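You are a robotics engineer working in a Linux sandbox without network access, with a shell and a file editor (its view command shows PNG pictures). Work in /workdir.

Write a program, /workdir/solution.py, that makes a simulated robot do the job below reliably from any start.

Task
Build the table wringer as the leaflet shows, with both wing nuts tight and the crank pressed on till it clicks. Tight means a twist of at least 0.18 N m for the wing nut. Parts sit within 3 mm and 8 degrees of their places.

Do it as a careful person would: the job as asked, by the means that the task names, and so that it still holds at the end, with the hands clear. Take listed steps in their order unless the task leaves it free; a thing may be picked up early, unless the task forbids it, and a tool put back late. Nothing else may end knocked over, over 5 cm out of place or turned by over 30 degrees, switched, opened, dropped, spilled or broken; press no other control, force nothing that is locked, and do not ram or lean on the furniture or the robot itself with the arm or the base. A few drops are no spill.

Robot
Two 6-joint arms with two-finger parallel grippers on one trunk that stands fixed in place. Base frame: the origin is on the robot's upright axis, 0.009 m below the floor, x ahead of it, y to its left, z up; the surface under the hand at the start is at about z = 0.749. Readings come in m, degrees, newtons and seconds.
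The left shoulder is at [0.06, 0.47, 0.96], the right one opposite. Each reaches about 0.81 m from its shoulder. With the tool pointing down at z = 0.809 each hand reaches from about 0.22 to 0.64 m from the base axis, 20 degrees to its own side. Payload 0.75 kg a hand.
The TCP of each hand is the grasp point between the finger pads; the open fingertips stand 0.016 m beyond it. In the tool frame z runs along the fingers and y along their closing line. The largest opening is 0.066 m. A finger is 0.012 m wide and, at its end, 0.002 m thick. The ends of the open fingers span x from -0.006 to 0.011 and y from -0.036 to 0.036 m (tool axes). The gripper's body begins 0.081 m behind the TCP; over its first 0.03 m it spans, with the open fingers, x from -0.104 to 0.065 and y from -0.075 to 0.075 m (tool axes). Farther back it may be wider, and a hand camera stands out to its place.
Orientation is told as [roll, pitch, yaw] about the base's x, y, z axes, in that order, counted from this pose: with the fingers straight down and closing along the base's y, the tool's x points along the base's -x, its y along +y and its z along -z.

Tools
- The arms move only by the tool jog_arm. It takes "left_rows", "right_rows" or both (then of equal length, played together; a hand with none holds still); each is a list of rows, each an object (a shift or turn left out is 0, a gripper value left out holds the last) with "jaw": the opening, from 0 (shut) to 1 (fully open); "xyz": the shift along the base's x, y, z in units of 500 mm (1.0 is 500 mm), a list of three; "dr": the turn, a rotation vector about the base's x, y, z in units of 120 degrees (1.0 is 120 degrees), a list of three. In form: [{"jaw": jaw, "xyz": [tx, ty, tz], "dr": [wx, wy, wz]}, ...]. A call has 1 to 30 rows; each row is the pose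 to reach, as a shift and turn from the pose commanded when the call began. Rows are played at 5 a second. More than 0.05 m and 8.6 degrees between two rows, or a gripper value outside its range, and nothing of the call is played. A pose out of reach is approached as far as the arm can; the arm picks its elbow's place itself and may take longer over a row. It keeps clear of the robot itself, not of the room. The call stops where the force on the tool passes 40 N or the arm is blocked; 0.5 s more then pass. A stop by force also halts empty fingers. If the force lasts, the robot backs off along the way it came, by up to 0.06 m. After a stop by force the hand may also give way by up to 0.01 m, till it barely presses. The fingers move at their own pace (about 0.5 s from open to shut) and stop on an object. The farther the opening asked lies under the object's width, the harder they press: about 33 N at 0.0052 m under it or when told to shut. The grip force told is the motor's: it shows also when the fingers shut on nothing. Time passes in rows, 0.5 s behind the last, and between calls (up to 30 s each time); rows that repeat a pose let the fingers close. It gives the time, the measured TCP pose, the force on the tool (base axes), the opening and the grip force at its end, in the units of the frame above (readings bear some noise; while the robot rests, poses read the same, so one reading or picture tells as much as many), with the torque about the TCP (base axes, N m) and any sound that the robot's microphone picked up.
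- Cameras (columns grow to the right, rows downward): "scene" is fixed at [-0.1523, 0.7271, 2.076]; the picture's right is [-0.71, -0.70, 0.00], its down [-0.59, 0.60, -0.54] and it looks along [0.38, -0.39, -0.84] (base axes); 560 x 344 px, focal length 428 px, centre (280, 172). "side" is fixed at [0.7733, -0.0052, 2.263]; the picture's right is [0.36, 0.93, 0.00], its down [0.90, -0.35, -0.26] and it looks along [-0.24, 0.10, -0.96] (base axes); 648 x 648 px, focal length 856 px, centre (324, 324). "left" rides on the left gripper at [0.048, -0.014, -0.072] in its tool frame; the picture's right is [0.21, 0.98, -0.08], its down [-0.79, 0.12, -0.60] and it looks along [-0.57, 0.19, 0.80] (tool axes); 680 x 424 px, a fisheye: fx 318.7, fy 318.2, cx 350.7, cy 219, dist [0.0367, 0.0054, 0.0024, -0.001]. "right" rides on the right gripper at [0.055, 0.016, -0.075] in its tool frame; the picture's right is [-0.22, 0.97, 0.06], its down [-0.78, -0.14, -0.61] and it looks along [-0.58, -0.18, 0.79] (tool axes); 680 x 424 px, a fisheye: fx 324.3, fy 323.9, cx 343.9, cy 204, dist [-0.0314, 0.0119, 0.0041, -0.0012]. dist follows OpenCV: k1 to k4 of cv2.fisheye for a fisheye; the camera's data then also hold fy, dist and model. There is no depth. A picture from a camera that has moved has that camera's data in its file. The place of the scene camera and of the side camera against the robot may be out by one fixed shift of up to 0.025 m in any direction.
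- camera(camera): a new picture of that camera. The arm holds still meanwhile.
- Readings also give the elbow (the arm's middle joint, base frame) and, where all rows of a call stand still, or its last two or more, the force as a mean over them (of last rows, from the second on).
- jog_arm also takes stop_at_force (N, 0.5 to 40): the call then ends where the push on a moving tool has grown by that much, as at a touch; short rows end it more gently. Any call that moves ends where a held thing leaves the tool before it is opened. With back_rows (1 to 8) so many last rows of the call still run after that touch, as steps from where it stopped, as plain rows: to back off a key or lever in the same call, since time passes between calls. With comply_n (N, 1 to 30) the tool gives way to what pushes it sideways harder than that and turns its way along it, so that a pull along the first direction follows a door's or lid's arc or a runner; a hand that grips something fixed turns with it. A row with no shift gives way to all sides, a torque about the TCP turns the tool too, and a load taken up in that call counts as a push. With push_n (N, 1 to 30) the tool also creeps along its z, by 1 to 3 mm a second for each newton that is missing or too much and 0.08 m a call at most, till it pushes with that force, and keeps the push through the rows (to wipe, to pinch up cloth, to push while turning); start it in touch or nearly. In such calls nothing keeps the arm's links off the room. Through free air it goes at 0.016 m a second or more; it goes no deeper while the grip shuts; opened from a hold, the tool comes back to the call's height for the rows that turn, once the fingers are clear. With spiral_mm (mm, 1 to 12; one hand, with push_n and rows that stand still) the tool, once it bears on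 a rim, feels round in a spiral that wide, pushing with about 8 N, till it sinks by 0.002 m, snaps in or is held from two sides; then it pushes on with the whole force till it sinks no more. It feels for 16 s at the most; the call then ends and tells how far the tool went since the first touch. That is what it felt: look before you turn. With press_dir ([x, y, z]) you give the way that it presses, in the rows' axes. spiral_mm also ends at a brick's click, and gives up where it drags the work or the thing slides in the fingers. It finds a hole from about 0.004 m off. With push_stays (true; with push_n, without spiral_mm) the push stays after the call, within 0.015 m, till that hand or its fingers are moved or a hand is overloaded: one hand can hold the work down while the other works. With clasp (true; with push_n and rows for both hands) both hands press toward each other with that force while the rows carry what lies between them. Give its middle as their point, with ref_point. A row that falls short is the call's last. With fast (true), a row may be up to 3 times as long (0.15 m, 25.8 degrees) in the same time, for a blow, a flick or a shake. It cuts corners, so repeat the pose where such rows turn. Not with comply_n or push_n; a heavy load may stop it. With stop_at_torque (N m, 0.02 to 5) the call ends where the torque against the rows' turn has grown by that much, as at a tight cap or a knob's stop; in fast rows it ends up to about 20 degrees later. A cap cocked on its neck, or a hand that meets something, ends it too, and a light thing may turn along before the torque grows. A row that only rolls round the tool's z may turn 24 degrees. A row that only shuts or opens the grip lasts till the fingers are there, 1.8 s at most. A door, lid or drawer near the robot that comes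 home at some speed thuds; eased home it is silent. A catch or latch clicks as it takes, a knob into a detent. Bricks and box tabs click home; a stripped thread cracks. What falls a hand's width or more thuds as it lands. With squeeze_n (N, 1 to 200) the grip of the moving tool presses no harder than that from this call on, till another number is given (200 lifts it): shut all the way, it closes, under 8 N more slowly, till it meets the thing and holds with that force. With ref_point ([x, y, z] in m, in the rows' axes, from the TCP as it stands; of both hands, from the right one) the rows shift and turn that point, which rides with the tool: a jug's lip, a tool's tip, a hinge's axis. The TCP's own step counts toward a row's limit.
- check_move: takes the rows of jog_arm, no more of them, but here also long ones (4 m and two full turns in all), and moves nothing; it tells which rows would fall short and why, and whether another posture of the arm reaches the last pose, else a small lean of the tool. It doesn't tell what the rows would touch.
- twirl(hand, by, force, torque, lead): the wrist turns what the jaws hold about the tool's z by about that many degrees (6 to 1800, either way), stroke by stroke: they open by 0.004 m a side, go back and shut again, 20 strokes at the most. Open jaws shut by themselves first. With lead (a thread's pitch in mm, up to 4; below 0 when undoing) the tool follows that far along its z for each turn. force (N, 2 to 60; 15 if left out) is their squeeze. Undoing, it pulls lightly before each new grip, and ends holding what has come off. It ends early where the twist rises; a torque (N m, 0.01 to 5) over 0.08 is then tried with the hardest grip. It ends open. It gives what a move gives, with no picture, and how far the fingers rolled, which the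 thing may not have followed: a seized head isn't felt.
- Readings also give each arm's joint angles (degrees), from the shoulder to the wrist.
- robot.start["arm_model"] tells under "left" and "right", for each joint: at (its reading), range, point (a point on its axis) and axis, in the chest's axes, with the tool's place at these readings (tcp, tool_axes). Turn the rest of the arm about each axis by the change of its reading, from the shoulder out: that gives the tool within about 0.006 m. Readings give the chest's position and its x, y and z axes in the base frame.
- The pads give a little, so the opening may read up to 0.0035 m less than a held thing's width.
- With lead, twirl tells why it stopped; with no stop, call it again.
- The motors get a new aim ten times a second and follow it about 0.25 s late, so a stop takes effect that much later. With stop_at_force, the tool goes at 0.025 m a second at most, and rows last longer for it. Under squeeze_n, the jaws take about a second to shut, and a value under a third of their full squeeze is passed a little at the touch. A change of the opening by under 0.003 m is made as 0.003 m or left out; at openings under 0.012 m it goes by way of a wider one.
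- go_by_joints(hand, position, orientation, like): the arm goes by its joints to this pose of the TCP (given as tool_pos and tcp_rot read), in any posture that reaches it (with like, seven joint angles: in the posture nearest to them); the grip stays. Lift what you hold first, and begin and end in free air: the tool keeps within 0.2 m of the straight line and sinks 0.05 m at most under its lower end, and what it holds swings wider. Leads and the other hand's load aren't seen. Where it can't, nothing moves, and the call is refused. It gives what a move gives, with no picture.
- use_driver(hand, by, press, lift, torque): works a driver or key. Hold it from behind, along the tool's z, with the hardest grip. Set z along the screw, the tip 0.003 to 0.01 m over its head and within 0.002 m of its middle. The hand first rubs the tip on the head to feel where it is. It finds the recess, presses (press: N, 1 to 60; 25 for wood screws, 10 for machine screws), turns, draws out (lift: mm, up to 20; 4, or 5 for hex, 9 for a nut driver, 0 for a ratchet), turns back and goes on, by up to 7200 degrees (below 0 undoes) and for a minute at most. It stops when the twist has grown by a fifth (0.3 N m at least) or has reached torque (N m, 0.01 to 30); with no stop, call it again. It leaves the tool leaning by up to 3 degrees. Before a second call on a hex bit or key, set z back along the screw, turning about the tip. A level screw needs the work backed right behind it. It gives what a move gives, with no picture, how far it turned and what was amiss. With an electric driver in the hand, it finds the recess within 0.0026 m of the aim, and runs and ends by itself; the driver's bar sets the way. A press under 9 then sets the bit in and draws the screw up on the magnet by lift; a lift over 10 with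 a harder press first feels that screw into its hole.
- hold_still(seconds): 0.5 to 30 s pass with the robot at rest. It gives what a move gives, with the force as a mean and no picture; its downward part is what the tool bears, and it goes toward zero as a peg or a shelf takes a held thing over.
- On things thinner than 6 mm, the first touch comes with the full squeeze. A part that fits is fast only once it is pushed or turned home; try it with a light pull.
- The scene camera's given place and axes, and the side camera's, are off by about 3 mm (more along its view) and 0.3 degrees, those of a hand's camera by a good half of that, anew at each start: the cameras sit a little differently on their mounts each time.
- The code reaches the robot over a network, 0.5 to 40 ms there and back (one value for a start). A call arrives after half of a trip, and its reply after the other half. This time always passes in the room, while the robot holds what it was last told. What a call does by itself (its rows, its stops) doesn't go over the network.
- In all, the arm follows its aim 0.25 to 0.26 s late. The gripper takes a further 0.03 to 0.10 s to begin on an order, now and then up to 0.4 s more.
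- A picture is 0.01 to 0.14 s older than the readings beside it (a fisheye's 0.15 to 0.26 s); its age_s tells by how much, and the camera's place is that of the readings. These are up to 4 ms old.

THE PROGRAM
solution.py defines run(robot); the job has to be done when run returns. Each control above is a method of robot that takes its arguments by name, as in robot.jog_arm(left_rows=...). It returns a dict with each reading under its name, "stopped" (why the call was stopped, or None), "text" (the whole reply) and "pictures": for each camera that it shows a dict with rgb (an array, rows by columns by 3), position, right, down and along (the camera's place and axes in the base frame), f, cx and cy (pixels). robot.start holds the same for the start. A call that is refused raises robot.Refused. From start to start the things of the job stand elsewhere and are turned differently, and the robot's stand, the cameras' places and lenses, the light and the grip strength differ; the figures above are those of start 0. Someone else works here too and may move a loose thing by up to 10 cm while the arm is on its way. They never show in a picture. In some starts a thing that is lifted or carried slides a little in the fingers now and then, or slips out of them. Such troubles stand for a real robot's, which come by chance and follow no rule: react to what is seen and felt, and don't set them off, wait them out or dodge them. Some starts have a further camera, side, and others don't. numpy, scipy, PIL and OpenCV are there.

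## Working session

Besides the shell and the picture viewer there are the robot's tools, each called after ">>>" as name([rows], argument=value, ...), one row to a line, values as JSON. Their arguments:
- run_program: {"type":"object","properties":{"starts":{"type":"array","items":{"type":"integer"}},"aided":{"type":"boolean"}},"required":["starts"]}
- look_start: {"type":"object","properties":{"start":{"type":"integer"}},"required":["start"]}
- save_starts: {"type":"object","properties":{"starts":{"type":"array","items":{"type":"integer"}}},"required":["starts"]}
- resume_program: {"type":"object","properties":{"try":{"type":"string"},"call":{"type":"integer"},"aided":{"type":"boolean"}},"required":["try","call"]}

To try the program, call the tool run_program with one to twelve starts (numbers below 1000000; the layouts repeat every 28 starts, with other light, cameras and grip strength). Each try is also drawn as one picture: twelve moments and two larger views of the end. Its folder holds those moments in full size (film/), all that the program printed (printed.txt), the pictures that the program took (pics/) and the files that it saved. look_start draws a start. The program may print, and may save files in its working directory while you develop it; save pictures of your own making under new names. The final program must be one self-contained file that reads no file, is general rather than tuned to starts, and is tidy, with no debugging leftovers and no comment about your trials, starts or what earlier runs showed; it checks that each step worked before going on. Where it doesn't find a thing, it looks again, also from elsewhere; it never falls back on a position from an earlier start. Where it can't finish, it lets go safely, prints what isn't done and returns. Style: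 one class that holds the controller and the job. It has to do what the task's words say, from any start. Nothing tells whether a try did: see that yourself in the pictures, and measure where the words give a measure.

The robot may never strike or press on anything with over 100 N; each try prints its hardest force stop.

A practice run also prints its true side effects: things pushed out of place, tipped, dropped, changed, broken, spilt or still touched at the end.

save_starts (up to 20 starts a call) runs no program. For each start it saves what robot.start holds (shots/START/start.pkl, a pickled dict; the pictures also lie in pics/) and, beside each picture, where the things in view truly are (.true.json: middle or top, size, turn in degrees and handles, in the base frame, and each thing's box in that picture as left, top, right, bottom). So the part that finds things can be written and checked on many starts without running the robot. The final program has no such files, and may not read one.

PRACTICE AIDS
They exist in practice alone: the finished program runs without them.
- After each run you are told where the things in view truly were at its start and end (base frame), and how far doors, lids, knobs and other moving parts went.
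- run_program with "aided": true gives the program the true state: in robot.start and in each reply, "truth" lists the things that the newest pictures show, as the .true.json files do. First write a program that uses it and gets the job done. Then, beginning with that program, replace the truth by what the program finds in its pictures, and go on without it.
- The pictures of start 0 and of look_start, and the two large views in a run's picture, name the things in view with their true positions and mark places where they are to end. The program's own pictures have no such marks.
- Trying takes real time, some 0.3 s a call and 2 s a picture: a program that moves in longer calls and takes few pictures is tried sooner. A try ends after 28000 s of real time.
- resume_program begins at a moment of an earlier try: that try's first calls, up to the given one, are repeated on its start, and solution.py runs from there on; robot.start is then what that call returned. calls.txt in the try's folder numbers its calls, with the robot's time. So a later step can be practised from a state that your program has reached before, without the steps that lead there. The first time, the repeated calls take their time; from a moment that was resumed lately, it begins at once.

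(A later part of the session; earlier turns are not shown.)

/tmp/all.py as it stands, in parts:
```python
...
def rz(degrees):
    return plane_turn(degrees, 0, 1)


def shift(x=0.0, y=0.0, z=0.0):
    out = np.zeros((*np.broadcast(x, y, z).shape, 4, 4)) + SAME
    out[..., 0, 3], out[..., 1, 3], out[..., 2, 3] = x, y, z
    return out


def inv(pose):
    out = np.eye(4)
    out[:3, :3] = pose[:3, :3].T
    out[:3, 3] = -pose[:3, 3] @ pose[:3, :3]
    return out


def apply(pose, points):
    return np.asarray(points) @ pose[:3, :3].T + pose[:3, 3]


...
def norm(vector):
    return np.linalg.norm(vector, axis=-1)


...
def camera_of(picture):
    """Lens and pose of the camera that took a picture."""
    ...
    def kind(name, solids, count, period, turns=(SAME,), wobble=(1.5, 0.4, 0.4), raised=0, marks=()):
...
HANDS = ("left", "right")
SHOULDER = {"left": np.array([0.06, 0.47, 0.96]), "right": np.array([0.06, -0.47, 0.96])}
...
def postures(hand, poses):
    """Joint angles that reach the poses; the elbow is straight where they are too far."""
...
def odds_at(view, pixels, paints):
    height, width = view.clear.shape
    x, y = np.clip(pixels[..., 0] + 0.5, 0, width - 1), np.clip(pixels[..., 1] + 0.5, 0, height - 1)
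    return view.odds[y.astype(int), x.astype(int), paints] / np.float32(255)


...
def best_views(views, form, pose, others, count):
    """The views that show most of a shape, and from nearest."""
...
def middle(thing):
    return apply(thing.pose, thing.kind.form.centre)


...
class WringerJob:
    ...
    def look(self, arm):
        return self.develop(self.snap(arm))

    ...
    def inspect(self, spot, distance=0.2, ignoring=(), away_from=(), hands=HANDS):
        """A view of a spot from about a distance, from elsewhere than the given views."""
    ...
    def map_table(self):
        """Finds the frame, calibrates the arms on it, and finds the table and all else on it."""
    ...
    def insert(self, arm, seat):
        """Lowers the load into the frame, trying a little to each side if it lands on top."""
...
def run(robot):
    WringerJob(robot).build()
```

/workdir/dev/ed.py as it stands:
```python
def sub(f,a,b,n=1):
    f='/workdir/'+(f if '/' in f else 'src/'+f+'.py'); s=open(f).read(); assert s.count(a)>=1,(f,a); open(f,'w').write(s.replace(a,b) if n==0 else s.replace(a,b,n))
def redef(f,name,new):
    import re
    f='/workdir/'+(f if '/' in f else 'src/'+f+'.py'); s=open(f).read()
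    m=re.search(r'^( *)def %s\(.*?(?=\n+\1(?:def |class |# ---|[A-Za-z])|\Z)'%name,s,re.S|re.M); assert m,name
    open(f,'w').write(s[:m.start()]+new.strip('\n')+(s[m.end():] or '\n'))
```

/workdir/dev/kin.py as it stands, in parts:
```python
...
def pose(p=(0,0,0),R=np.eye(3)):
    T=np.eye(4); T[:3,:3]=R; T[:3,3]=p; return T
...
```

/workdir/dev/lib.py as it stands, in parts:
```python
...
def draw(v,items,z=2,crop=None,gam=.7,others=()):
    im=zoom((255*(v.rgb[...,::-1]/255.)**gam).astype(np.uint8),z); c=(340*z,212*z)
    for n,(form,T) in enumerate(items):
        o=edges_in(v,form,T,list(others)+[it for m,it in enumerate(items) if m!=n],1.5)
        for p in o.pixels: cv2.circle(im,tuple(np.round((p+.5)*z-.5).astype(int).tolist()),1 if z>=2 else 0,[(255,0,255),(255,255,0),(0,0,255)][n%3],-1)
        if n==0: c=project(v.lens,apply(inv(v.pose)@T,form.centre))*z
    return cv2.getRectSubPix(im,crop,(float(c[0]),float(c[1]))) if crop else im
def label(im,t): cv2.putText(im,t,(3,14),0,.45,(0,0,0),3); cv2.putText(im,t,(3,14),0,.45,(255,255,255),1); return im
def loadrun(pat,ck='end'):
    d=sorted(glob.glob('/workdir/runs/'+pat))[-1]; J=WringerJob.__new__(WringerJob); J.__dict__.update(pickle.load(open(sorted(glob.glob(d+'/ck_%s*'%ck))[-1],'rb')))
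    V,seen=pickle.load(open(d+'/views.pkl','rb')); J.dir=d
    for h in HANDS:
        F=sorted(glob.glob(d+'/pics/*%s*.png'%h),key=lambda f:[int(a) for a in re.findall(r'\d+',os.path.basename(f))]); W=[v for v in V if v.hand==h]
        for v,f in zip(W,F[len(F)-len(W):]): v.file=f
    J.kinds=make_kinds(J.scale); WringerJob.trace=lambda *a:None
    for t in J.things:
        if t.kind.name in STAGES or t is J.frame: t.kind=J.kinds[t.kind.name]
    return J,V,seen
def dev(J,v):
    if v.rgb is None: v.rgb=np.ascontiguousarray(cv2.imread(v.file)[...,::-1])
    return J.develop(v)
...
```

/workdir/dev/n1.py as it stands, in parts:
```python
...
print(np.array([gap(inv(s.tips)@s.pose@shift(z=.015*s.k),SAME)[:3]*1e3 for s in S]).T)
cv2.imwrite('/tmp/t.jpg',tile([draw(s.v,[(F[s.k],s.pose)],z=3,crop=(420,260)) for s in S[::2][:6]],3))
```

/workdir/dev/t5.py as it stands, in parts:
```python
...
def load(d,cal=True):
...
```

```bash
cd /workdir && for s in 10 12 37; do grep "pull\|STOP\|frame frame" runs/054_start$s/out.txt | sed 's/  */ /g; s/\[ /[/g; s/ frame / /' | cut -c1-120 | awk -v s=$s '/STOP/{n=NR} {a[NR]=$0} END{for(i=1;i<=n+1;i++) if(i>n-13||i<3) print a[i]}'; echo; done; cat src/f_tow.py
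```

```text
 92 162 frame s48 w42 n650 [-0.1 0.6 -0.3 0.1 0. -0.1] 
 96 170 pull 333 F[0.3 7. ] sw0 l3 read[4.3, -16.9, -1.3] [-10.9 -11.1 -0. -0.5 0.1 -0.6] 
 97 172 pull 320 F[-1.6 12.3] sw0 l3 read[3.1, -18.0, -0.6] [-17.1 -14.3 -0.2 -0.3 0.9 -0.4] 
 98 173 pull 310 F[-0.3 14.8] sw0 l4 read[0.2, -14.9, -0.3] [-20.8 -17.7 -0.2 -0.5 1.6 0.1] 
 99 175 pull 304 F[1.4 17.9] sw0 l4 read[0.9, -15.2, -0.5] [-23.7 -17.9 -0.3 -0.2 1.6 0.3] 
 100 177 pull 298 F[6. 17.9] sw5 l4 read[0.2, -16.4, -2.6] [-24.1 -23.5 -0.3 -0.7 1.4 0.3] 
 101 178 pull 298 F[5.3 23.8] sw10 l4 read[-3.5, -10.8, 7.3] [-26.8 -17.7 -0.7 1.1 0.9 -1.8] 
 102 180 pull 291 F[10.7 21.2] sw15 l4 read[-17.7, 5.4, -12.9] [-27.4 -22.2 0.5 0.5 0.7 -0.8] 
 103 182 pull 290 F[14.2 21.8] sw11 l4 read[-9.4, -2.8, 1.2] [-28.7 -19.8 -0.8 1.6 0.1 -2.6] 
 104 184 pull 286 F[18.4 18.4] sw7 l4 read[-21.7, 12.2, -0.6] [-28. -23.2 -1.1 1.5 -0.2 -2.7] 
 105 187 STOP jog_arm stopped in row 6 (left hand): the held thing left the tool; the commanded pose is now the measured
 105 187 pull 285 F[19.3 17.4] sw3 l4 read[3.3, -1.6, 0.8] [11.7 7.7 1.7 1.3 -2.9 -0.6] 

 111 185 frame s59 w56 n626 [-0.1 0.9 0.1 0.1 -0.1 0. ] 
 115 193 pull 327 F[-1.8 6.8] sw0 l9 read[15.6, -15.6, -10.2] [4.1 -22.1 0.3 -1. -0.7 -0.9] 
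 132 218 pull 187 F[-17.7 19.1] sw22 l9 read[23.7, -10.6, 13.5] [0.7 -14.8 7.6 -0.1 0. -1. ] 
 133 219 pull 176 F[-14.2 21.8] sw18 l9 read[-9.3, -16.1, -11.2] [6. -13.5 6.8 0.3 -1. -0.4] 
 134 221 pull 166 F[-16.6 20. ] sw14 l9 read[22.9, -10.4, 8.7] [6.8 -15.1 7.1 0.3 -0.9 -1.1] 
 135 222 pull 157 F[-18.4 18.4] sw19 l9 read[-0.6, -13.8, -18.6] [8.4 -16. 7.3 0.2 -1.2 -1. ] 
 136 224 pull 150 F[-20.1 16.5] sw24 l9 read[22.6, -9.5, 18.2] [-1. -15.7 7.8 -0.1 0.5 -1.1] 
 137 226 pull 140 F[-15.3 20.2] sw20 l9 read[-3.3, -14.4, -19.5] [7.3 -13. 7.2 0.4 -1.2 -0.6] 
 138 227 pull 129 F[-18.2 18.6] sw16 l9 read[20.3, -8.2, 9.8] [4.1 -13.8 6.9 0.1 -0.2 -0.3] 
 139 229 pull 119 F[-16.9 19.8] sw12 l9 read[-7.4, -17.4, -8.5] [5.8 -15.2 7.1 0.1 -0.5 -1. ] 
 140 230 pull 110 F[-16.5 20.1] sw17 l9 read[20.9, -10.7, 9.4] [6.6 -17.8 6.9 0.2 -0.5 -0.5] 
 141 232 pull 104 F[-15.5 20.9] sw22 l9 read[-7.4, -18.4, -13.9] [11.7 -14.6 7.8 0.8 -1.7 -1.5] 
 142 234 pull 96 F[-18.6 18.2] sw26 l9 read[21.7, -4.9, 13.2] [0.4 -12.7 6.4 0.2 0.7 -1.9] 
 143 236 pull 83 F[-14. 21.9] sw22 l9 read[-6.9, -17.3, -10.0] [15.8 -12.9 13.1 1.1 -2.2 -1.4] 
 144 238 STOP jog_arm stopped in row 5 (left hand): the held thing left the tool; the commanded pose is now the measured
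 144 238 pull 75 F[-17.9 18.8] sw26 l9 read[-0.1, 0.2, -0.6] [-35. 17.9 -11. 0.1 5. 1.1] 

 111 218 frame s49 w47 n474 [-0.1 0.3 0.7 -0.1 -0.1 -0.2] 
 115 225 pull 333 F[-0. 7.] sw0 l6 read[14.6, -26.2, -6.1] [-3.8 -17.6 -0.1 -1.8 -0.9 0.2] 
 192 356 pull 136 F[7.1 25. ] sw26 l10 read[-7.5, -10.8, -17.9] [5.1 -17.3 8.3 -1.8 -3. -0. ] 
 193 357 pull 126 F[2. 25.9] sw26 l10 read[10.3, -27.0, 5.3] [-16.7 -20.4 -1.3 0.5 1.1 -1. ] 
 194 359 pull 125 F[7.6 24.9] sw26 l11 read[-9.2, -8.8, -17.8] [6.1 -17.1 10.4 -1.6 -3. 0.2] 
 195 361 pull 115 F[2.4 25.9] sw26 l10 read[9.1, -26.7, 4.9] [-16.2 -22.1 -1.8 0.4 0.9 -1.3] 
 196 363 pull 116 F[7.7 24.8] sw26 l11 read[-8.2, -8.6, -18.3] [8.7 -14.9 10.6 -1.6 -3.2 0.2] 
 197 364 pull 103 F[2.4 25.9] sw22 l10 read[9.2, -27.1, 3.7] [-13.9 -23.6 -1.1 0.2 0.5 -1.1] 
 198 366 pull 105 F[6.9 25.1] sw26 l11 read[-9.9, -9.0, -18.9] [6.9 -17.9 9.4 -1.5 -3.1 0.1] 
 199 368 pull 95 F[1.6 25.9] sw26 l10 read[7.8, -26.7, 3.1] [-18.7 -23.1 -4.9 1. 1.5 -3.2] 
 200 369 STOP jog_arm stopped in row 1 (left hand): the arm was blocked; the commanded pose is now the measured one
 200 369 pull 97 F[7.3 24.9] sw26 l11 read[-3.1, 1.0, -2.7] [-19.4 -21.8 -4.5 1.1 1.6 -2. ] 
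 201 371 pull 98 F[9.3 17.2] sw22 l11 read[0.0, -19.4, -2.6] [-18.5 -19.8 -4.7 1. 1.8 -2.2] 
 202 372 pull 97 F[15.3 16.7] sw26 l11 read[-5.4, -10.1, -19.1] [15.2 -20.7 15.2 -2. -4.6 -1.2] 
 203 375 STOP jog_arm stopped in row 6 (left hand): the held thing left the tool; the commanded pose is now the measured
 203 375 pull 88 F[9.9 19.5] sw26 l10 read[-2.9, 0.9, -0.3] [5.2 33.6 -5.1 2.8 1. 3.2] 



# ---------------------------------------------------------------- towing the frame

GYRATION = 0.168   # how far from its middle the frame's friction acts, at the nominal scale


def towed(pose, post, targets, scale, steps=10):
    """The poses that the frame slides through while one post is pulled straight to each target."""
    yaw = np.full(len(targets), heading(pose[:3, 0]))
    start, poses = apply(pose, post)[:2], []
    stride = (targets - start) / steps
    for i in range(1, steps + 1):
        for _ in range(3):
            lever = rz(yaw)[:, :2, :2] @ post[:2]
            twist = lever[:, 0] * stride[:, 1] - lever[:, 1] * stride[:, 0]
            yaw = yaw + np.degrees(twist / ((GYRATION * scale) ** 2 + post[:2] @ post[:2])) / 3
        poses.append(shift(*(start + i * stride).T, pose[2, 3]) @ rz(yaw) @ shift(*-post[:2]))
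    return np.stack(poses, 1)


def remoteness(poses, scale, rollers):
    """How ill the frame's poses suit the left arm's upright hand, and the way to the rollers."""
    posts = apply_each(poses, np.array([(end * CHEEK, y, 0) for end in SIDES for y in (0, STUD)])
                       * scale * MM)[..., :2]
    out = posts - SHOULDER["left"][:2]
    bearing = np.degrees(np.arctan2(out[..., 1], out[..., 0])).min(-1)
    beside = norm(posts[..., None, :] - rollers[:, :2]).min((-1, -2))
    excess = [(norm(out).max(-1) - 0.512) / 0.011, (0.29 - norm(out).min(-1)) / 0.015,
              (-42 - bearing) / 6, (0.15 - beside) / 0.015]
    return np.square(np.maximum(excess, 0)).sum(0)


def plan_tow(arm, frame, kinds, scale, fixed, loose, plot, rollers):
    """Pulls that bring the frame into easy reach: for each, the post and the poses passed."""
    base = frame.kind.form.high
    rim = np.array([(x * base[0], y * base[1], 0) for x in np.linspace(-1, 1, 17)
                    for y in np.linspace(-1, 1, 9) if max(abs(x), abs(y)) == 1])
    strides = np.array([rz(way)[:2, 0] * length for way in range(0, 360, 15)
                        for length in (0.03, 0.06, 0.1, 0.15, 0.2, 0.26, 0.33)])
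    cranks = (short_of("crank", seat_of("crank", 1, scale), 0.005) @ turns_at_seat("crank")[:, None]
              @ np.array([grip.pose for grip in kinds["crank"].grips if not grip.cost])).reshape(-1, 4, 4)
    alone = relief([(frame.kind.form, shift(0.6, 0, 0.7)),
                    (kinds["bar"].form, shift(0.6, 0, 0.72) @ seat_of("bar", 1, scale))], 0.7)
    cranks = cranks[headroom(alone, apply_each(shift(0.6, 0, 0.7) @ cranks, PALM))[:, 3] > 0.01]
    cranks, clamps = cranks[cranks[:, 2, 2] < -0.4], clamp_paths(scale)[:, [0, -1]]
    prods = rz(180) @ shift(0.175 * scale, 0, 0.08 * scale) @ PRODS

    def final_cost(pose):
        return (remoteness(pose, scale, rollers)
                + min(20, effort(arm, pose @ cranks, 0.04, fixed, 0).min())
                + min(40, effort(arm, pose @ clamps, OPEN, fixed, 0).max(1).min()) / 2
                + min(40, effort(arm, pose @ prods, 0, fixed, 0).min()) / 3)

    def pulls(pose, end):
        post = np.array([end * CHEEK, 0, 0]) * scale * MM
        paths = towed(pose, post, apply(pose, post)[:2] + strides, scale)
        points = apply_each(paths, rim)
        free = (headroom(fixed, points) > -2 * MM).sum(-1)
        free_now = (headroom(fixed, apply(pose, rim)) > -2 * MM).sum()
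        squeeze = np.array([9, 4, 1.5, 0.5, 0.15, 0, 0])
        cost = (np.maximum(squeeze[free] - squeeze[free_now] * 0.6 ** np.arange(10), 0).sum(1)
                + 3 + 6 * norm(strides) + 2.5 * (headroom(loose, points)[..., 3] < -2 * MM).mean(1)
                + np.where(within(points, plot, 0.01).all((1, 2)), 0, np.inf))
        out = apply_each(paths, post[None])[:, :, 0, :2] - SHOULDER[arm.name][:2]
        arm_of_force = np.abs((out[..., ::-1] * [1, -1] * unit(strides)[:, None]).sum(-1))
        cost += 12 * np.maximum(arm_of_force * norm(out) / 0.49 ** 2 - 1, 0).max(1)
        grips = rz(90 - 90 * end) @ np.array([grip.pose for grip in frame.kind.grips])
        room = np.minimum(leeway(solve(arm, paths[:, 3::3, None] @ grips)).min(1),
                          leeway(solve(arm, pose @ grips))).max(1)
        return paths, cost + np.where(room > 0, 4 * np.exp(-np.maximum(room, 0) / 6), np.inf)

    beam = [Record(pose=frame.pose, cost=0.0, pulls=[])]
    best = final_cost(frame.pose), []
    for _ in range(4):
        options = []
        for node, end in ((node, end) for node in beam for end in SIDES):
            paths, costs = pulls(node.pose, end)
            hope = node.cost + costs + 2 * np.sqrt(remoteness(paths[:, -1], scale, rollers))
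            options += [Record(pose=paths[i, -1], cost=node.cost + costs[i], hope=hope[i],
                               pulls=[*node.pulls, Record(end=end, poses=paths[i])])
                        for i in np.flatnonzero(node.cost + costs < best[0])]
        beam = []
        for node in sorted(options, key=lambda node: node.hope)[:400]:
            apart = [norm(apply(node.pose - other.pose, rim[::8])).max() for other in beam]
            if len(beam) < 24 and min(apart, default=1) > 0.045:
                beam.append(node)
            if node.cost + remoteness(node.pose, scale, rollers) < best[0]:
                best = min(best, (node.cost + final_cost(node.pose), node.pulls), key=lambda b: b[0])
    return best
```

```bash
cd /workdir && awk '$1>=96 && $1<=105' runs/054_start10/moves.txt | sed -E 's/ dq .* q \[/ q [/; s/  */ /g' | cut -c1-130;  awk '$1>=195 && $1<=200' runs/054_start37/moves.txt | sed -E 's/ dq .* q \[/ q [/; s/  */ /g' | cut -c1-130; grep -n "STIFFNESS\|^PLAY\|JOINT_" src/d_arm.py | head; grep -A8 "def payload" src/d_arm.py; grep -h "pulled\|pull [0-9]* F.*sw0 " runs/054_start37/out.txt | cut -c1-60 | sed 's/  */ /g'; grep -c " pull " runs/054*/out.txt
```

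```text
96 push pull_frame 7 q [-52.2 44.5 60.3 -5.6 44.4 4.8] lag [-39.6 19.1 3.3 -4.3 -7.9 -10.5] left False
97 push pull_frame 6 q [-51.1 42.4 63.9 -9.4 43.8 11.1] lag [-41.3 18.7 -0.1 -7.3 -5.1 -20.5] left False
98 push pull_frame 6 q [-50.2 41.3 66. -12.8 43.8 16.4] lag [-43.2 19.9 -2.5 -11.4 -2.9 -31.4] left False
99 push pull_frame 5 q [-49.6 40.3 67.7 -14.6 43.9 20.5] lag [-46.4 16.5 2.6 -8.8 -8.2 -41. ] left False
100 push pull_frame 5 q [-49.1 40.3 68. -17. 43.7 24.8] lag [-47.6 22.5 1.9 -12.1 -2.8 -44.8] left False
101 push pull_frame 4 q [-48.6 40.2 67.7 -17.8 46.4 30.5] lag [-47.3 1.7 -5.5 -11.2 -6.4 -27. ] left False
102 push pull_frame 7 q [-47.6 40.2 67.8 -21. 47.3 37. ] lag [-44. 18.5 24.2 -4.8 10.2 -42.6] left False
103 push pull_frame 5 q [-46.9 40.9 66.3 -22.5 50.6 44.3] lag [-45.5 1.8 8.4 -9.1 -3.4 -25.7] left False
104 push pull_frame 7 q [-45.8 42.7 63.2 -25.1 54.7 52.4] lag [-42.6 10.1 15.8 -2.7 15.6 -28.5] left False
105 push pull_frame 6 q [-40.3 44.5 59.3 -26.4 59.1 63.2] lag [ 0.1 7.4 12.5 -2.9 -4.8 1.4] left False
195 push pull_frame 5 q [-30.6 18. 99.3 4.4 49.3 -32.1] lag [-71.9 5.3 -17.1 -21.9 -20.4 -31.4] left False
196 push pull_frame 5 q [-28.5 17.9 97.7 5. 46.4 -32.6] lag [-43.5 24.8 20.1 -24.6 5.7 -22.2] left False
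197 push pull_frame 5 q [-28.9 17.6 99.9 3.8 48.3 -29.1] lag [-72.1 6.5 -15.1 -20.2 -19.4 -34.7] left False
198 push pull_frame 5 q [-27.3 17.5 98.5 4.2 45.8 -29.3] lag [-48.7 25.6 21.2 -23. 6. -27.2] left False
199 push pull_frame 5 q [-27.8 17.4 100.9 2.6 48.3 -23.6] lag [-72.8 6.3 -12.4 -23.3 -18.1 -12.8] left False
200 push pull_frame 5 q [-27.9 17.2 101. 2.5 48.4 -23.5] lag [-0.8 8.2 5.4 -0.1 1.6 1. ] left False
8:JOINT_LOW = np.array([-100.0, -95, 24, -168, 14, -168])
9:JOINT_HIGH = np.array([100.0, 66, 165, 168, 121, 168])
11:PLAY = np.array([0.13, 0.65, 0.45, 0.22, 0.18, 0.12])   # degrees that friction holds a joint back
12:STIFFNESS = np.array([70, 330, 260, 77, 130, 8.0])      # N m for a radian
58:    return np.minimum(joints - JOINT_LOW, JOINT_HIGH - joints).min(-1)
def payload(joints):
    """The weight at the tool that the shoulder can just lift."""
    _, shoulder, elbow, twist, pitch, _ = np.radians(np.moveaxis(joints, -1, 0))
    slope = shoulder + elbow
    spans = np.stack([UPPER_ARM * np.sin(shoulder + np.radians(ELBOW_BEND)), FOREARM * np.sin(slope),
                      HAND * (np.sin(slope) * np.cos(pitch) + np.cos(slope) * np.sin(pitch) * np.cos(twist))], -1)
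    return (SHOULDER_TORQUE - spans @ OWN_WEIGHTS) / np.maximum(spans.sum(-1), 0.1)


 115 225 pull 333 F[-0. 7.] sw0 l6 read[14.6, -26.2, -6.
 116 227 pull 326 F[-3.8 11.6] sw0 l6 read[15.3, -28.2, -
 157 292 pulled frame [-29.6 2.7 0. 0. 0. -9.
 178 332 pull 198 F[1.8 6.8] sw0 l9 read[8.1, -23.2, -7.7
runs/054_start10/out.txt:17
runs/054_start12/out.txt:31
runs/054_start15/out.txt:25
runs/054_start16/out.txt:0
runs/054_start2/out.txt:0
runs/054_start28/out.txt:19
runs/054_start33/out.txt:17
runs/054_start35/out.txt:35
runs/054_start37/out.txt:66
runs/054_start7/out.txt:29
```

```bash
cd /workdir && f() { dev/lo $1 $2 $3 | cut -c1-100 | grep -v "frame frame\|lineup\|checkpoint\|grasp w\|load wing s[3-6]\|lying wing s[3-5]\|Stopped"; }; f 054_start33 686 880; dev/nz 054_start33 700 880 | awk '{k=$(NF-2)" "int($NF/30); if(k!=p)print; p=k}' | cut -c1-50 | paste - - | head -12; f 054_start35 705 722;  dev/nz 054_start35 708 722
```

```text
 690 1138 lower 3 wing [1.6 1.1 5.5 0.8 -0.4 -0.5] 
 693 1145 pulltest 4.9 wing [-0.2 1.8 -1.4 -1.3 -0.4 0 ] 
 698 1154 nut wing s44 w44 n110 [-1.9 -1.2 -1.3 0 0 0.6] 
 702 1162 boss w12.5 wing [-1.8 -1 8.3 0.2 -0.1 -0.1] 
 703 1163 twist 0.02 wing [-1.9 -0.9 -1.3 -0.2 0.4 0.6] 
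 704 1165 twist 0.04 wing [-1.9 -1 -1.2 -0.1 0.2 0.5] 
 705 1167 twist 0.06 wing [-1.7 -0.8 -1.2 -0.1 0.2 0.3] 
 706 1169 twist 0.06 wing [-1.7 -0.5 -1.4 -0.2 0.1 0.2] 
 709 1175 boss w12.5 wing [-1.9 -0.9 7.7 -0.3 0 -0.1] 
 710 1177 twist 0.02 wing [-1.7 -0.8 -1.2 0.3 0.4 0.3] 
 711 1179 twist 0.02 wing [-1.8 -0.6 -1.2 0.3 0.3 0.3] 
 712 1181 twist 0.05 wing [-1.8 -0.9 -1.4 0.3 0.3 0.4] 
 713 1182 twist 0.05 wing [-1.8 -0.8 -1.6 0.3 0.3 0.1] 
 716 1189 STOP jog_arm stopped in row 2 (left hand): the held thing left the tool; the commanded pos
 716 1189 boss w0.0 wing [0.3 0.8 10.2 0 -0.4 0.2] 
 716 1189 SETBACK the fingers missed its boss
 782 1307 SETBACK it is nowhere to be seen
 784 1311 LEG wing left cost 2.7 at [209 377 754.8] tilt 40 odd
 796 1333 down wing [0.2 0 -2.2 -0.2 0.1 0.2] 
 798 1336 LEG wing left cost 13.9 at [290.6 309.6 754.8] tilt 0 [402.9 190.4 755.6]
 800 1341 SETBACK it is not where it was
 868 1463 SETBACK it is nowhere to be seen
 870 1468 LEG wing left cost 2.6 at [202.5 346.3 754.9] tilt 40 odd
 879 1484 STOP jog_arm stopped in row 8 (left hand): the held thing left the tool; the commanded pos
 879 1484 SETBACK the arm was stopped on its way
700 [214 372 754] yaw -25.0 tilt 90 foot -180	700 [469 344 942] yaw -175.0 tilt 0 foot 5
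792 [207 345 754] yaw 56.0 tilt 90 foot -180	877 [208 350 754] yaw 32.0 tilt 91 foot -181
878 [210 351 799] yaw 22.0 tilt 91 foot -136	879 [264 326 757] yaw -162.0 tilt 0 foot -180
 708 1182 TEXT heard: thud
 720 1200 SETBACK no hand can get at it
 722 1206 SETBACK no hand can get at it
708 [541 513 740] yaw -53.0 tilt 88 foot -185
708 [513 496 924] yaw -144.0 tilt 0 foot 0
709 [541 513 740] yaw -45.0 tilt 90 foot -185
```

```bash
cd /workdir/dev && cat > replay.py <<'E'
from lib import *
import json
class Stop(Exception): pass
def replay(run,verbose=True):
    """map_table offline on a run's pictures"""
    d='/workdir/runs/'+run; s=int(run.split('start')[1]); F=sorted(glob.glob(d+'/pics/*.png'),key=lambda f:[int(a) for a in re.findall(r'\d+',os.path.basename(f))]); F=[f for f in F if 'left' in f or 'right' in f]
    def pic(f): p=json.load(open(f[:-4]+'.json')); p['rgb']=np.ascontiguousarray(cv2.imread(f)[...,::-1]); return p
    J=WringerJob.__new__(WringerJob); J.__dict__.update(pickle.load(open(d+'/ck_find_0.pkl','rb'))); WringerJob.trace=lambda *a:None
    F=[f for f in F if not os.path.basename(f).startswith('000')]
    def snap(arm):
        if not F or arm.name not in os.path.basename(F[0]): raise Stop
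        p=pic(F.pop(0)); lens,cam=camera_of(p); arm.joints=postures(arm.name,cam@inv(arm.mount)); return Record(hand=arm.name,lens=lens,joints=arm.joints,rgb=p['rgb'],width=arm.width)
    J.snap=snap; J.go_aloft=lambda *a:None; J.travel=lambda *a:None; J.left=F
    return J
E
ls ../runs/054_start2/pics | head -5; ls ../runs/054_start2/pics | wc -l; cat > /tmp/a.py <<'E'
import sys; sys.path.insert(0,'/workdir/dev')
from replay import *
import faulthandler,resource; faulthandler.dump_traceback_later(200,exit=True)
J=replay(sys.argv[1]); _s=J.search_large
def sl(v,t,l=1):
    r=_s(v,t,l); print(t.kind.name,len(v),[((middle(f)*1e3).astype(int)[:2],round(f.score,2)) for f in r[:3]],'%.0f'%time.process_time(),resource.getrusage(0).ru_maxrss//1000); return r
J.search_large=sl
try: J.map_table()
except Stop: print('stop')
print(len(J.left),resource.getrusage(0).ru_maxrss//1000)
E
python /tmp/a.py 054_start2 2>&1 | sed 's/array//g; s/np.float..//g' & python /tmp/a.py 054_start16 2>&1 | grep -i "cream\|grey\|Error" | sed 's/array//g; s/np.float..//g'; wait; grep -A32 "^def sweep" ../src/e_see.py
```

```text
000_left.json
000_left.png
000_right.json
000_right.png
000_scene.json
54
grey roller 14 [(([300,  -9]), (1.14)), (([300,  -9]), (1.09)), (([300, -11]), (1.04))] 16 369
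cream roller 14 [(([378, -24]), (0.6)), (([ 386, -180]), (0.36)), (([ 356, -193]), (0.34))] 20 369
cream roller 14 [(([378, -24]), (0.6)), (([ 386, -180]), (0.36)), (([ 356, -193]), (0.34))] 21 369
leaflet 14 [(([ 710, -342]), (0.91)), (([ 721, -368]), (0.91)), (([ 711, -386]), (0.87))] 13 363
bar 14 [(([438, 429]), (1.41)), (([438, 429]), (1.18)), (([438, 428]), (1.16))] 14 363
grey roller 14 [(([249, -73]), (1.43)), (([249, -73]), (1.36)), (([ 249, -109]), (1.08))] 16 363
pan 14 [(([582, 222]), (1.31)), (([583, 222]), (1.05)), (([582, 221]), (1.03))] 19 363
cream roller 14 [(([317, -84]), (1.15)), (([317, -84]), (1.1)), (([317, -62]), (1.03))] 20 363
rest 14 [(([271, -64]), (0.56)), (([ 298, -140]), (0.43)), (([315, -82]), (0.33))] 20 363
crank 14 [(([ 449, -405]), (0.91)), (([774, 350]), (0.32)), (([786, 318]), (0.31))] 22 363
stop
2 514
def sweep(views, form, lie, spots, yaws, most):
    """The poses, among spots on the table and yaws, where a shape's paints show best."""
    probe = probe_of(form, lie)
    middle = norm(probe.inside[:, :2]).argmin()
    paint = np.bincount(probe.paints).argmax()
    hint = likeness(views, spots + [0, 0, probe.inside[middle, 2]], probe.paints[middle])
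    spots = spots[np.argsort(-hint)[:min(900, max(1, (hint > 0.35).sum()))]]
    scores = np.array([
        likeness(views, spots[:, None] + apply(rz(yaw), probe.inside), probe.paints).mean(1)
        - 0.7 * likeness(views, spots[:, None] + apply(rz(yaw), probe.ring), paint).mean(1)
        for yaw in yaws])
    found = []
    while len(found) < most and scores.max() > -1:
        i, j = np.unravel_index(scores.argmax(), scores.shape)
        found.append(Record(pose=shift(*spots[j]) @ rz(yaws[i]) @ lie, score=scores[i, j]))
        scores[:, norm(spots - spots[j]) < 0.025] = -1
    return found


def best_views(views, form, pose, others, count):
    """The views that show most of a shape, and from nearest."""
    points = apply(pose, form.points[::max(1, len(form.points) // 40)])

    def worth(view):
        seen = apply(inv(view.pose), points)
        front = cast_all([(f, inv(view.pose) @ p) for f, p in others], unit(seen))[0] > norm(seen)
        shown = sample(view.clear, project(view.lens, seen)) * front
        return shown.mean() ** 2 / norm(seen).mean() ** 2

    ranked = sorted(((worth(view), i) for i, view in enumerate(views)), reverse=True)[:count]
    return [views[i] for value, i in ranked if value > 0.3 * ranked[0][0]]
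```

```bash
cd /workdir && free -m | head -2; cat /sys/fs/cgroup/memory.max /sys/fs/cgroup/memory.events /sys/fs/cgroup/memory.peak 2>/dev/null; dmesg 2>/dev/null | tail -3; sed -n 1,75p src/e_see.py
```

```text
               total        used        free      shared  buff/cache   available
Mem:            3984         363        3296          13         559        3620

# ---------------------------------------------------------------- seeing

# A paint lies inside soft bounds on log red/green, log blue/green and log brightness, each
# counted from the table's; a bound is three factors and a constant.
TINTS = {
    "table": [(26, -23, 5.5, 4.7), (0, 16, 0.3, 6.2), (-17, -7, 1.2, 6.2)],
    "green": [(-14, 4.5, -4, -1.7), (-25, -14.5, -1, -5.3)],
    "steel": [(-35, 16, -8.5, -4.4), (23, 11.5, -0.3, 5.9), (-11.5, 1, 3.4, 7.9)],
    "wood": [(-16, -7.5, -1.3, 4.2), (17, -15, -1.8, -2.9)],
    "brass": [(7.5, -20, 1.4, -5.3), (-14, -6.5, -2.6, 3.8)],
    "red": [(5, 4.5, 2, 5.6), (23, 13, -1.3, -6.4)],
    "cream": [(-61, 0, -7, -2.2), (2, -7, -7.4, 8), (22, -19, 8.8, 6.1)],
    "grey": [(-27, 5, -1.1, -3.1), (21, 18.5, 0.4, 6), (-24, 8, -18, -3.9)],
    "white": [(-33, 27, -4.3, -4.2), (41, -3, 4.7, 9.6), (-2, 0, 3.3, 7.7)],
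    "black": [(0, 0, -5, -6)],
}
TINTS["mirror"] = TINTS["steel"]
FIELD_OF_VIEW = 62.0


def blur(image, width):
    return cv2.GaussianBlur(image, (0, 0), width)


def colours(rgb, softness=1.0):
    level = np.log(blur(rgb.astype(np.float32), softness) + 8)
    return level @ np.float32([[1, 0, 0], [-1, -1, 1], [0, 1, 0]])


def table_tint(pictures):
    """The commonest warm colour in a camera's pictures, which is the table's."""
    u, v, level = np.vstack([colours(rgb, 2)[:250:3, ::3].reshape(-1, 3) for rgb in pictures]).T
    warm = (level > 4.2) & (level < 5.5) & (u - v > 0.2)
    counts, us, vs = np.histogram2d(u[warm], v[warm], 100, [(-0.3, 0.7), (-0.9, 0.1)])
    i, j = np.unravel_index(cv2.GaussianBlur(counts, (0, 0), 3).argmax(), counts.shape)
    like = warm & (np.hypot(u - us[i], v - vs[j]) < 0.1)
    return np.median([u[like], v[like], level[like]], axis=1)


def paint_odds(rgb, tint):
    """For each pixel and paint, from 0 to 255, how much it looks like that paint."""
    colour = colours(rgb) - np.float32(tint)
    like = (norm(colour[::4, ::4, :2]) < 0.08) & (np.abs(colour[::4, ::4, 2]) < 0.8)
    if like.mean() > 0.03:
        colour[..., 2] -= np.median(colour[::4, ::4, 2][like])
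    odds = np.zeros((*rgb.shape[:2], len(PAINTS)), np.uint8)
    for name, bounds in TINTS.items():
        inside = [0.5 + 0.5 * np.tanh((colour @ b[:3] + b[3]) / 2) for b in np.float32(bounds)]
        odds[..., PAINTS.index(name)] = 255 * np.prod(inside, 0)
    return odds


def clear_field(lens, size, mount, opening):
    """One where a hand's camera looks past the fingers, else zero."""
    beams = rays(lens, np.dstack(np.meshgrid(np.arange(1, size[1], 3), np.arange(1, size[0], 3))))
    fingers = shape(finger_solids(opening / MM, True), 1.0, 100)
    free = np.isinf(cast_all([(fingers, inv(mount))], beams.reshape(-1, 3))[0])
    free = free.reshape(beams.shape[:2]) & (beams[..., 2] > np.cos(np.radians(FIELD_OF_VIEW)))
    clear = cv2.resize(free.astype(np.float32), size[::-1])
    return cv2.erode(clear, np.ones((7, 7)), borderValue=0)


def odds_at(view, pixels, paints):
    height, width = view.clear.shape
    x, y = np.clip(pixels[..., 0] + 0.5, 0, width - 1), np.clip(pixels[..., 1] + 0.5, 0, height - 1)
    return view.odds[y.astype(int), x.astype(int), paints] / np.float32(255)


def support(view, edge, pixels, span):
    """How well, 0 to 1, the picture shows an outline's points at the given pixels."""
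    if span not in view.blurred:
        image = blur(view.rgb.astype(np.float32), 0.6 * span)
        view.blurred[span] = np.log(image + 20)
    across, along = span * edge.normals, span * edge.normals @ [[0, 1], [-1, 0]]
```

```bash
cd /workdir/dev && cat > /tmp/a.py <<'E'
import sys; sys.path.insert(0,'/workdir/dev')
from lib import *
J,V,seen=loadrun('054_start16'); S=[dev(J,v) for v in V]; k=J.kinds['cream roller']; P=shift(.3743,-.0335,J.table)@rz(-106)@k.lies[0]
B=best_views(S[:14],k.form,P,[],3)+S[14:15]; print([v.n for v in B],[v.hand for v in B])
g=np.dstack(np.meshgrid(np.arange(680.),np.arange(424.)))
im=np.hstack([np.vstack([draw(v,[(k.form,P)],1,gam=1),np.repeat((odds_at(v,g,k.form.paints[0])*255).astype(np.uint8)[...,None],3,2)]) for v in B]); cv2.imwrite('/tmp/t.jpg',cv2.resize(im,None,fx=.55,fy=.55,interpolation=cv2.INTER_AREA))
E
python /tmp/a.py
```

```text
[10, 12, 32] ['left', 'left', 'right']
```

View /tmp/t.jpg

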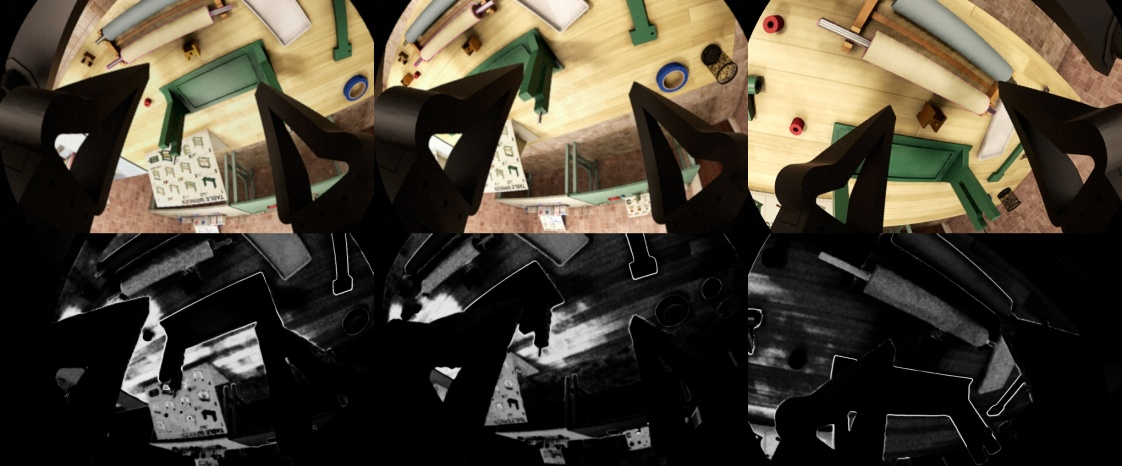

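```bash
cd /workdir/dev && cat > /tmp/a.py <<'E'
import sys; sys.path.insert(0,'/workdir/dev')
from lib import *
D={}
for d in sorted(glob.glob('/workdir/runs/054*')+glob.glob('/workdir/runs/043*')):
    try: J,V,seen=loadrun(os.path.basename(d),'plac')
    except Exception: continue
    for t in J.things:
        if hasattr(t,'score') and (t.kind.small or t.kind.name in('pan','crank','cream roller','grey roller')): D.setdefault(t.kind.name,[]).append(int(t.score*100))
for k,v in D.items(): print(k,sorted(v)[:14],np.median(v))
R=[]
for d in sorted(glob.glob('/workdir/shots/*')):
    T=[o for f in glob.glob(d+'/pics/*.true.json') for o in (lambda j:j if isinstance(j,list) else j['things'])(__import__('json').load(open(f)))]
    g=lambda n:[o for o in T if n in o['name']]
    R+=[min(norm(np.array(o['centre'][:2])-SHOULDER[h][:2]) for h in HANDS) for n in('nut','buffer','bearing','brass') for o in g(n)]
    if g('rest') and g('grey top') and g('cream') and int(d.split('/')[-1])<12:
        r=g('rest')[0]; F=inv(shift(*r['centre'])@rz(r['yaw'])); print(r['size'],apply(F,np.array(g('grey top')[0]['centre']))*1e3,apply(F,np.array(g('cream')[0]['centre']))*1e3)
print(np.percentile(R,[0,1,50,99,100]))
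E
python /tmp/a.py; cat ../runs/054*/out.txt ../runs/043*/out.txt | grep "frame frame" | python -c "
import sys,re,numpy as np
A=np.array([[float(x) for x in re.findall(r'-?[\d.]+',l.split('frame frame')[1])] for l in sys.stdin]); np.set_printoptions(precision=1,suppress=True)
d=np.hypot(A[:,3],A[:,4]); print(len(A),np.percentile(d,[50,90,99,99.7]),np.percentile(abs(A[:,8]),[50,90,99,99.7]),np.percentile(A[:,0],[1,3,5,10,50])); print(np.histogram(A[A[:,2]>40,0],range(0,40,3))[0])"
```

```text
grey roller [106, 113, 113, 113, 114, 122, 123, 134, 137, 138, 138, 138, 138, 139] 137.0
pan [111, 111, 114, 115, 116, 117, 117, 117, 118, 119, 123, 128, 129, 129] 118.0
cream roller [70, 72, 80, 81, 89, 97, 98, 101, 105, 106, 110, 110, 112, 112] 103.0
crank [83, 83, 85, 85, 86, 88, 88, 88, 89, 89, 91, 92, 93, 93] 89.0
buffer [37, 40, 41, 42, 43, 44, 44, 46, 47, 49, 51, 51, 53, 55] 55.5
brass block [13, 13, 21, 24, 25, 26, 27, 28, 28, 29, 30, 31, 31, 32] 34.5
bearing [12, 12, 12, 13, 20, 20, 22, 22, 23, 24, 24, 25, 25, 25] 29.0
wing nut [12, 12, 12, 13, 13, 14, 15, 15, 16, 18, 18, 18, 18, 19] 20.5
[0.281, 0.115, 0.028] [ -0.71 -37.05  12.  ] [11.81 34.43 12.  ]
[0.289, 0.119, 0.029] [ -1.   -38.31  12.  ] [22.09 38.52  9.  ]
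[0.284, 0.117, 0.028] [ -0.65 -37.64  12.  ] [11.92 34.63 12.  ]
[0.292, 0.12, 0.029] [ -0.34 -38.12  13.  ] [ 4.17 26.36 13.  ]
[0.265, 0.109, 0.026] [  0.61 -34.99  11.  ] [11.44 32.2  11.  ]
[0.304, 0.125, 0.03] [ -4.94 -26.84  13.  ] [13.42 40.56 13.  ]
[0.291, 0.12, 0.029] [  0.66 -38.2   12.  ] [12.73 35.82 12.  ]
[0.263, 0.108, 0.026] [ -0.41 -34.01  11.  ] [11.42 33.2  11.  ]
[0.293, 0.121, 0.029] [ -0.74 -36.05  13.  ] [12.67 38.47 13.  ]
[0.264, 0.108, 0.026] [  0.45 -35.05  11.  ] [11.8 31.9 11. ]
[0.264, 0.109, 0.026] [10.77 33.48 11.  ] [ -0.83 -35.    11.  ]
[0.302, 0.124, 0.03] [ -0.41 -39.11  13.  ] [13.27 36.98 13.  ]
[0.15 0.17 0.43 0.7  0.72]
924 [ 1.   2.2  7.6 14.1] [0.1 0.4 2.4 2.6] [ 1.   4.7 27.  34.  49.5]
[22 14  0  0  0  0  1  2  5 13 25 23 50]
```

```bash
cd /workdir/dev && cat > fs.py <<'E'
import sys; sys.path.insert(0,'/workdir/dev')
from replay import *
import lib
run=sys.argv[1]; J=replay(run); _,_,seen=loadrun(run); T={}
for n,x in seen:
    for o in x:
        if n<45 and any(k in o['name'] for k in('nut','buffer','bearing','brass')): T[tuple(o['centre'])]=o['name'].split()[-2][:4]
def who(p): c=min(T,key=lambda c:norm(c[:2]-p[:2])); d=norm(c[:2]-p[:2]); return T[c]+'%d'%(d*1e3) if d<.035 else '(%d,%d)'%tuple(p[:2]*1e3)
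_b,_i=lib.busy_spots,lib.identify
def b(*a): r=_b(*a); print(run,'SPOTS',' '.join(who(p) for p in r[:22])); return r
def i(v,k,l,s,o): r=_i(v,k,l,s,o); print('  %s d%d %s;'%(who(s),norm(v.pose[:3,3]-s)*1e3,' '.join('%s%.0f'%(f.kind.name[:2],f.score*100) for f in r[:1])),end=''); return r
lib.busy_spots,lib.identify=b,i
try: J.map_table()
except Stop: print('stop')
print()
E
(python fs.py 054_start7; python fs.py 054_start37) > /tmp/o1 & (python fs.py 054_start28; python fs.py 054_start15) > /tmp/o2; wait; cat /tmp/o1 /tmp/o2
```

```text
054_start7 SPOTS pres4 pres7 rubb4 (875,434) rubb5 (870,495) bear13 wing9 bear19 (895,690) wing3 (280,165) (260,-94) (335,-135) (655,-475) (395,385) (680,-74) (345,-415) (440,385) (445,640) (380,-415) (365,370)
  pres4 d191 br47;  pres7 d200 br29;  rubb4 d201 bu58;  (875,434) d263 wi11;stop

054_start37 SPOTS pres19 rubb6 bear17 rubb4 pres19 wing5 bear4 wing12 (260,255) (320,285) (455,160) (170,670) (360,295) (405,135) (310,470) (355,464) (355,-59) (640,-164) (410,230) (515,510) (520,430) (560,530)
  pres19 d191 br32;  rubb6 d198 bu56;  bear17 d204 be9;stop

054_start28 SPOTS rubb3 pres10 rubb5 (770,775) bear8 (805,805) wing3 bear2 pres13 wing12 (365,-5) (395,245) (405,220) (285,300) (345,290) (555,690) (515,670) (375,-410) (550,-149) (405,-404) (485,665) (670,-394)
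  rubb3 d194 bu63;  pres10 d198 br45;  rubb5 d200 bu60;  (770,775) d191 wi15;stop

054_start15 SPOTS pres3 pres8 rubb2 rubb3 wing9 wing4 bear16 bear7 (310,515) (410,70) (480,-530) (635,550) (435,319) (445,-250) (510,-524) (410,595) (605,350) (560,545) (345,60) (250,510) (495,-109) (405,-530)
  pres3 d199 br27;  pres8 d201 br13;  rubb2 d258 bu65;  rubb3 d204 bu61;  wing9 d197 wi28;  wing4 d199 wi21;stop
```

```bash
cd /workdir/dev && python - <<'E'
from ed import *
sub('dev/replay.py',"    return J\n","    def inspect(*a,**k):\n        if not F: raise Stop\n        return J.look(J.arms['left' if 'left' in os.path.basename(F[0]) else 'right'])\n    J.inspect=inspect\n    return J\n")
sub('dev/fs.py',"end=''); return r","end=''); r and who(s)[0]!='(' and r[0].score<.15 and cv2.imwrite('/tmp/w_%s_%d.jpg'%(run,len(J.left)),label(draw(v,[(r[0].kind.form,r[0].pose)],3,(300,260)),run[4:]+' '+who(s))); return r")
sub('dev/fs.py',"r[:22]","r[:0]")
E
rm -f /tmp/w_*; (python fs.py 054_start7; python fs.py 054_start37; python fs.py 054_start33) > /tmp/o1 & (python fs.py 054_start28; python fs.py 054_start15; python fs.py 054_start16) > /tmp/o2; wait; cat /tmp/o1 /tmp/o2 | sed -E 's/  \([-0-9,]*\) d[0-9]* ([a-z]*[0-6])?;//g'; python -c "
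import cv2,glob,numpy as np
I=[cv2.imread(f) for f in sorted(glob.glob('/tmp/w_*'))]
while len(I)%5: I.append(I[0]*0)
cv2.imwrite('/tmp/t.jpg',np.vstack([np.hstack(I[i:i+5]) for i in range(0,len(I),5)]))"
```

```text
054_start7 SPOTS 
  pres4 d191 br47;  pres7 d200 br29;  rubb4 d201 bu58;  (875,434) d263 wi11;  rubb5 d197 bu64;  bear13 d195 be33;  wing9 d199 wi18;  bear19 d233 be40;  (895,690) d353 wi13;
054_start37 SPOTS 
  pres19 d191 br32;  rubb6 d198 bu56;  bear17 d204 be9;  rubb4 d198 bu62;  pres19 d196 br39;  wing5 d179 wi25;  bear4 d202 be32;  wing12 d221 wi27;  (260,255) d201 wi7;  (405,135) d199 be10;  (310,470) d204 wi7;  (355,464) d201 be10;054_start37 SPOTS 
  bear17 d202 be12;  (260,255) d201 be8;  (320,285) d201 wi7;  rubb22 d204 be7;  (170,670) d203 wi7;
054_start33 SPOTS 
  pres5 d199 br25;  rubb2 d203 bu66;  rubb1 d199 bu63;  pres6 d198 br41;  wing4 d236 wi25;  bear13 d277 be13;  bear4 d228 be10;  wing3 d207 wi23;  (360,240) d200 be9;  (485,380) d202 wi7;  (710,60) d268 wi16;054_start33 SPOTS 
  bear4 d204 be24;
054_start28 SPOTS 
  rubb3 d194 bu63;  pres10 d198 br45;  rubb5 d200 bu60;  (770,775) d191 wi15;  bear8 d204 be25;  (805,805) d268 wi10;  wing3 d201 wi14;  bear2 d219 be33;  pres13 d202 br22;
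054_start15 SPOTS 
  pres3 d199 br27;  pres8 d201 br13;  rubb2 d258 bu65;  rubb3 d204 bu61;  wing9 d197 wi28;  wing4 d199 wi21;  bear16 d201 be21;  bear7 d264 be12;  (445,-250) d202 wi9;  (605,350) d199 wi7;  (345,60) d202 wi7;054_start15 SPOTS 
  bear7 d198 be14;
054_start16 SPOTS 
  pres2 d201 br37;  rubb3 d200 bu63;  pres13 d198 br43;  (890,355) d264 wi9;  bear6 d197 be25;  wing4 d203 wi29;  wing5 d201 wi32;  rubb3 d196 bu59;  bear10 d210 be30;
```

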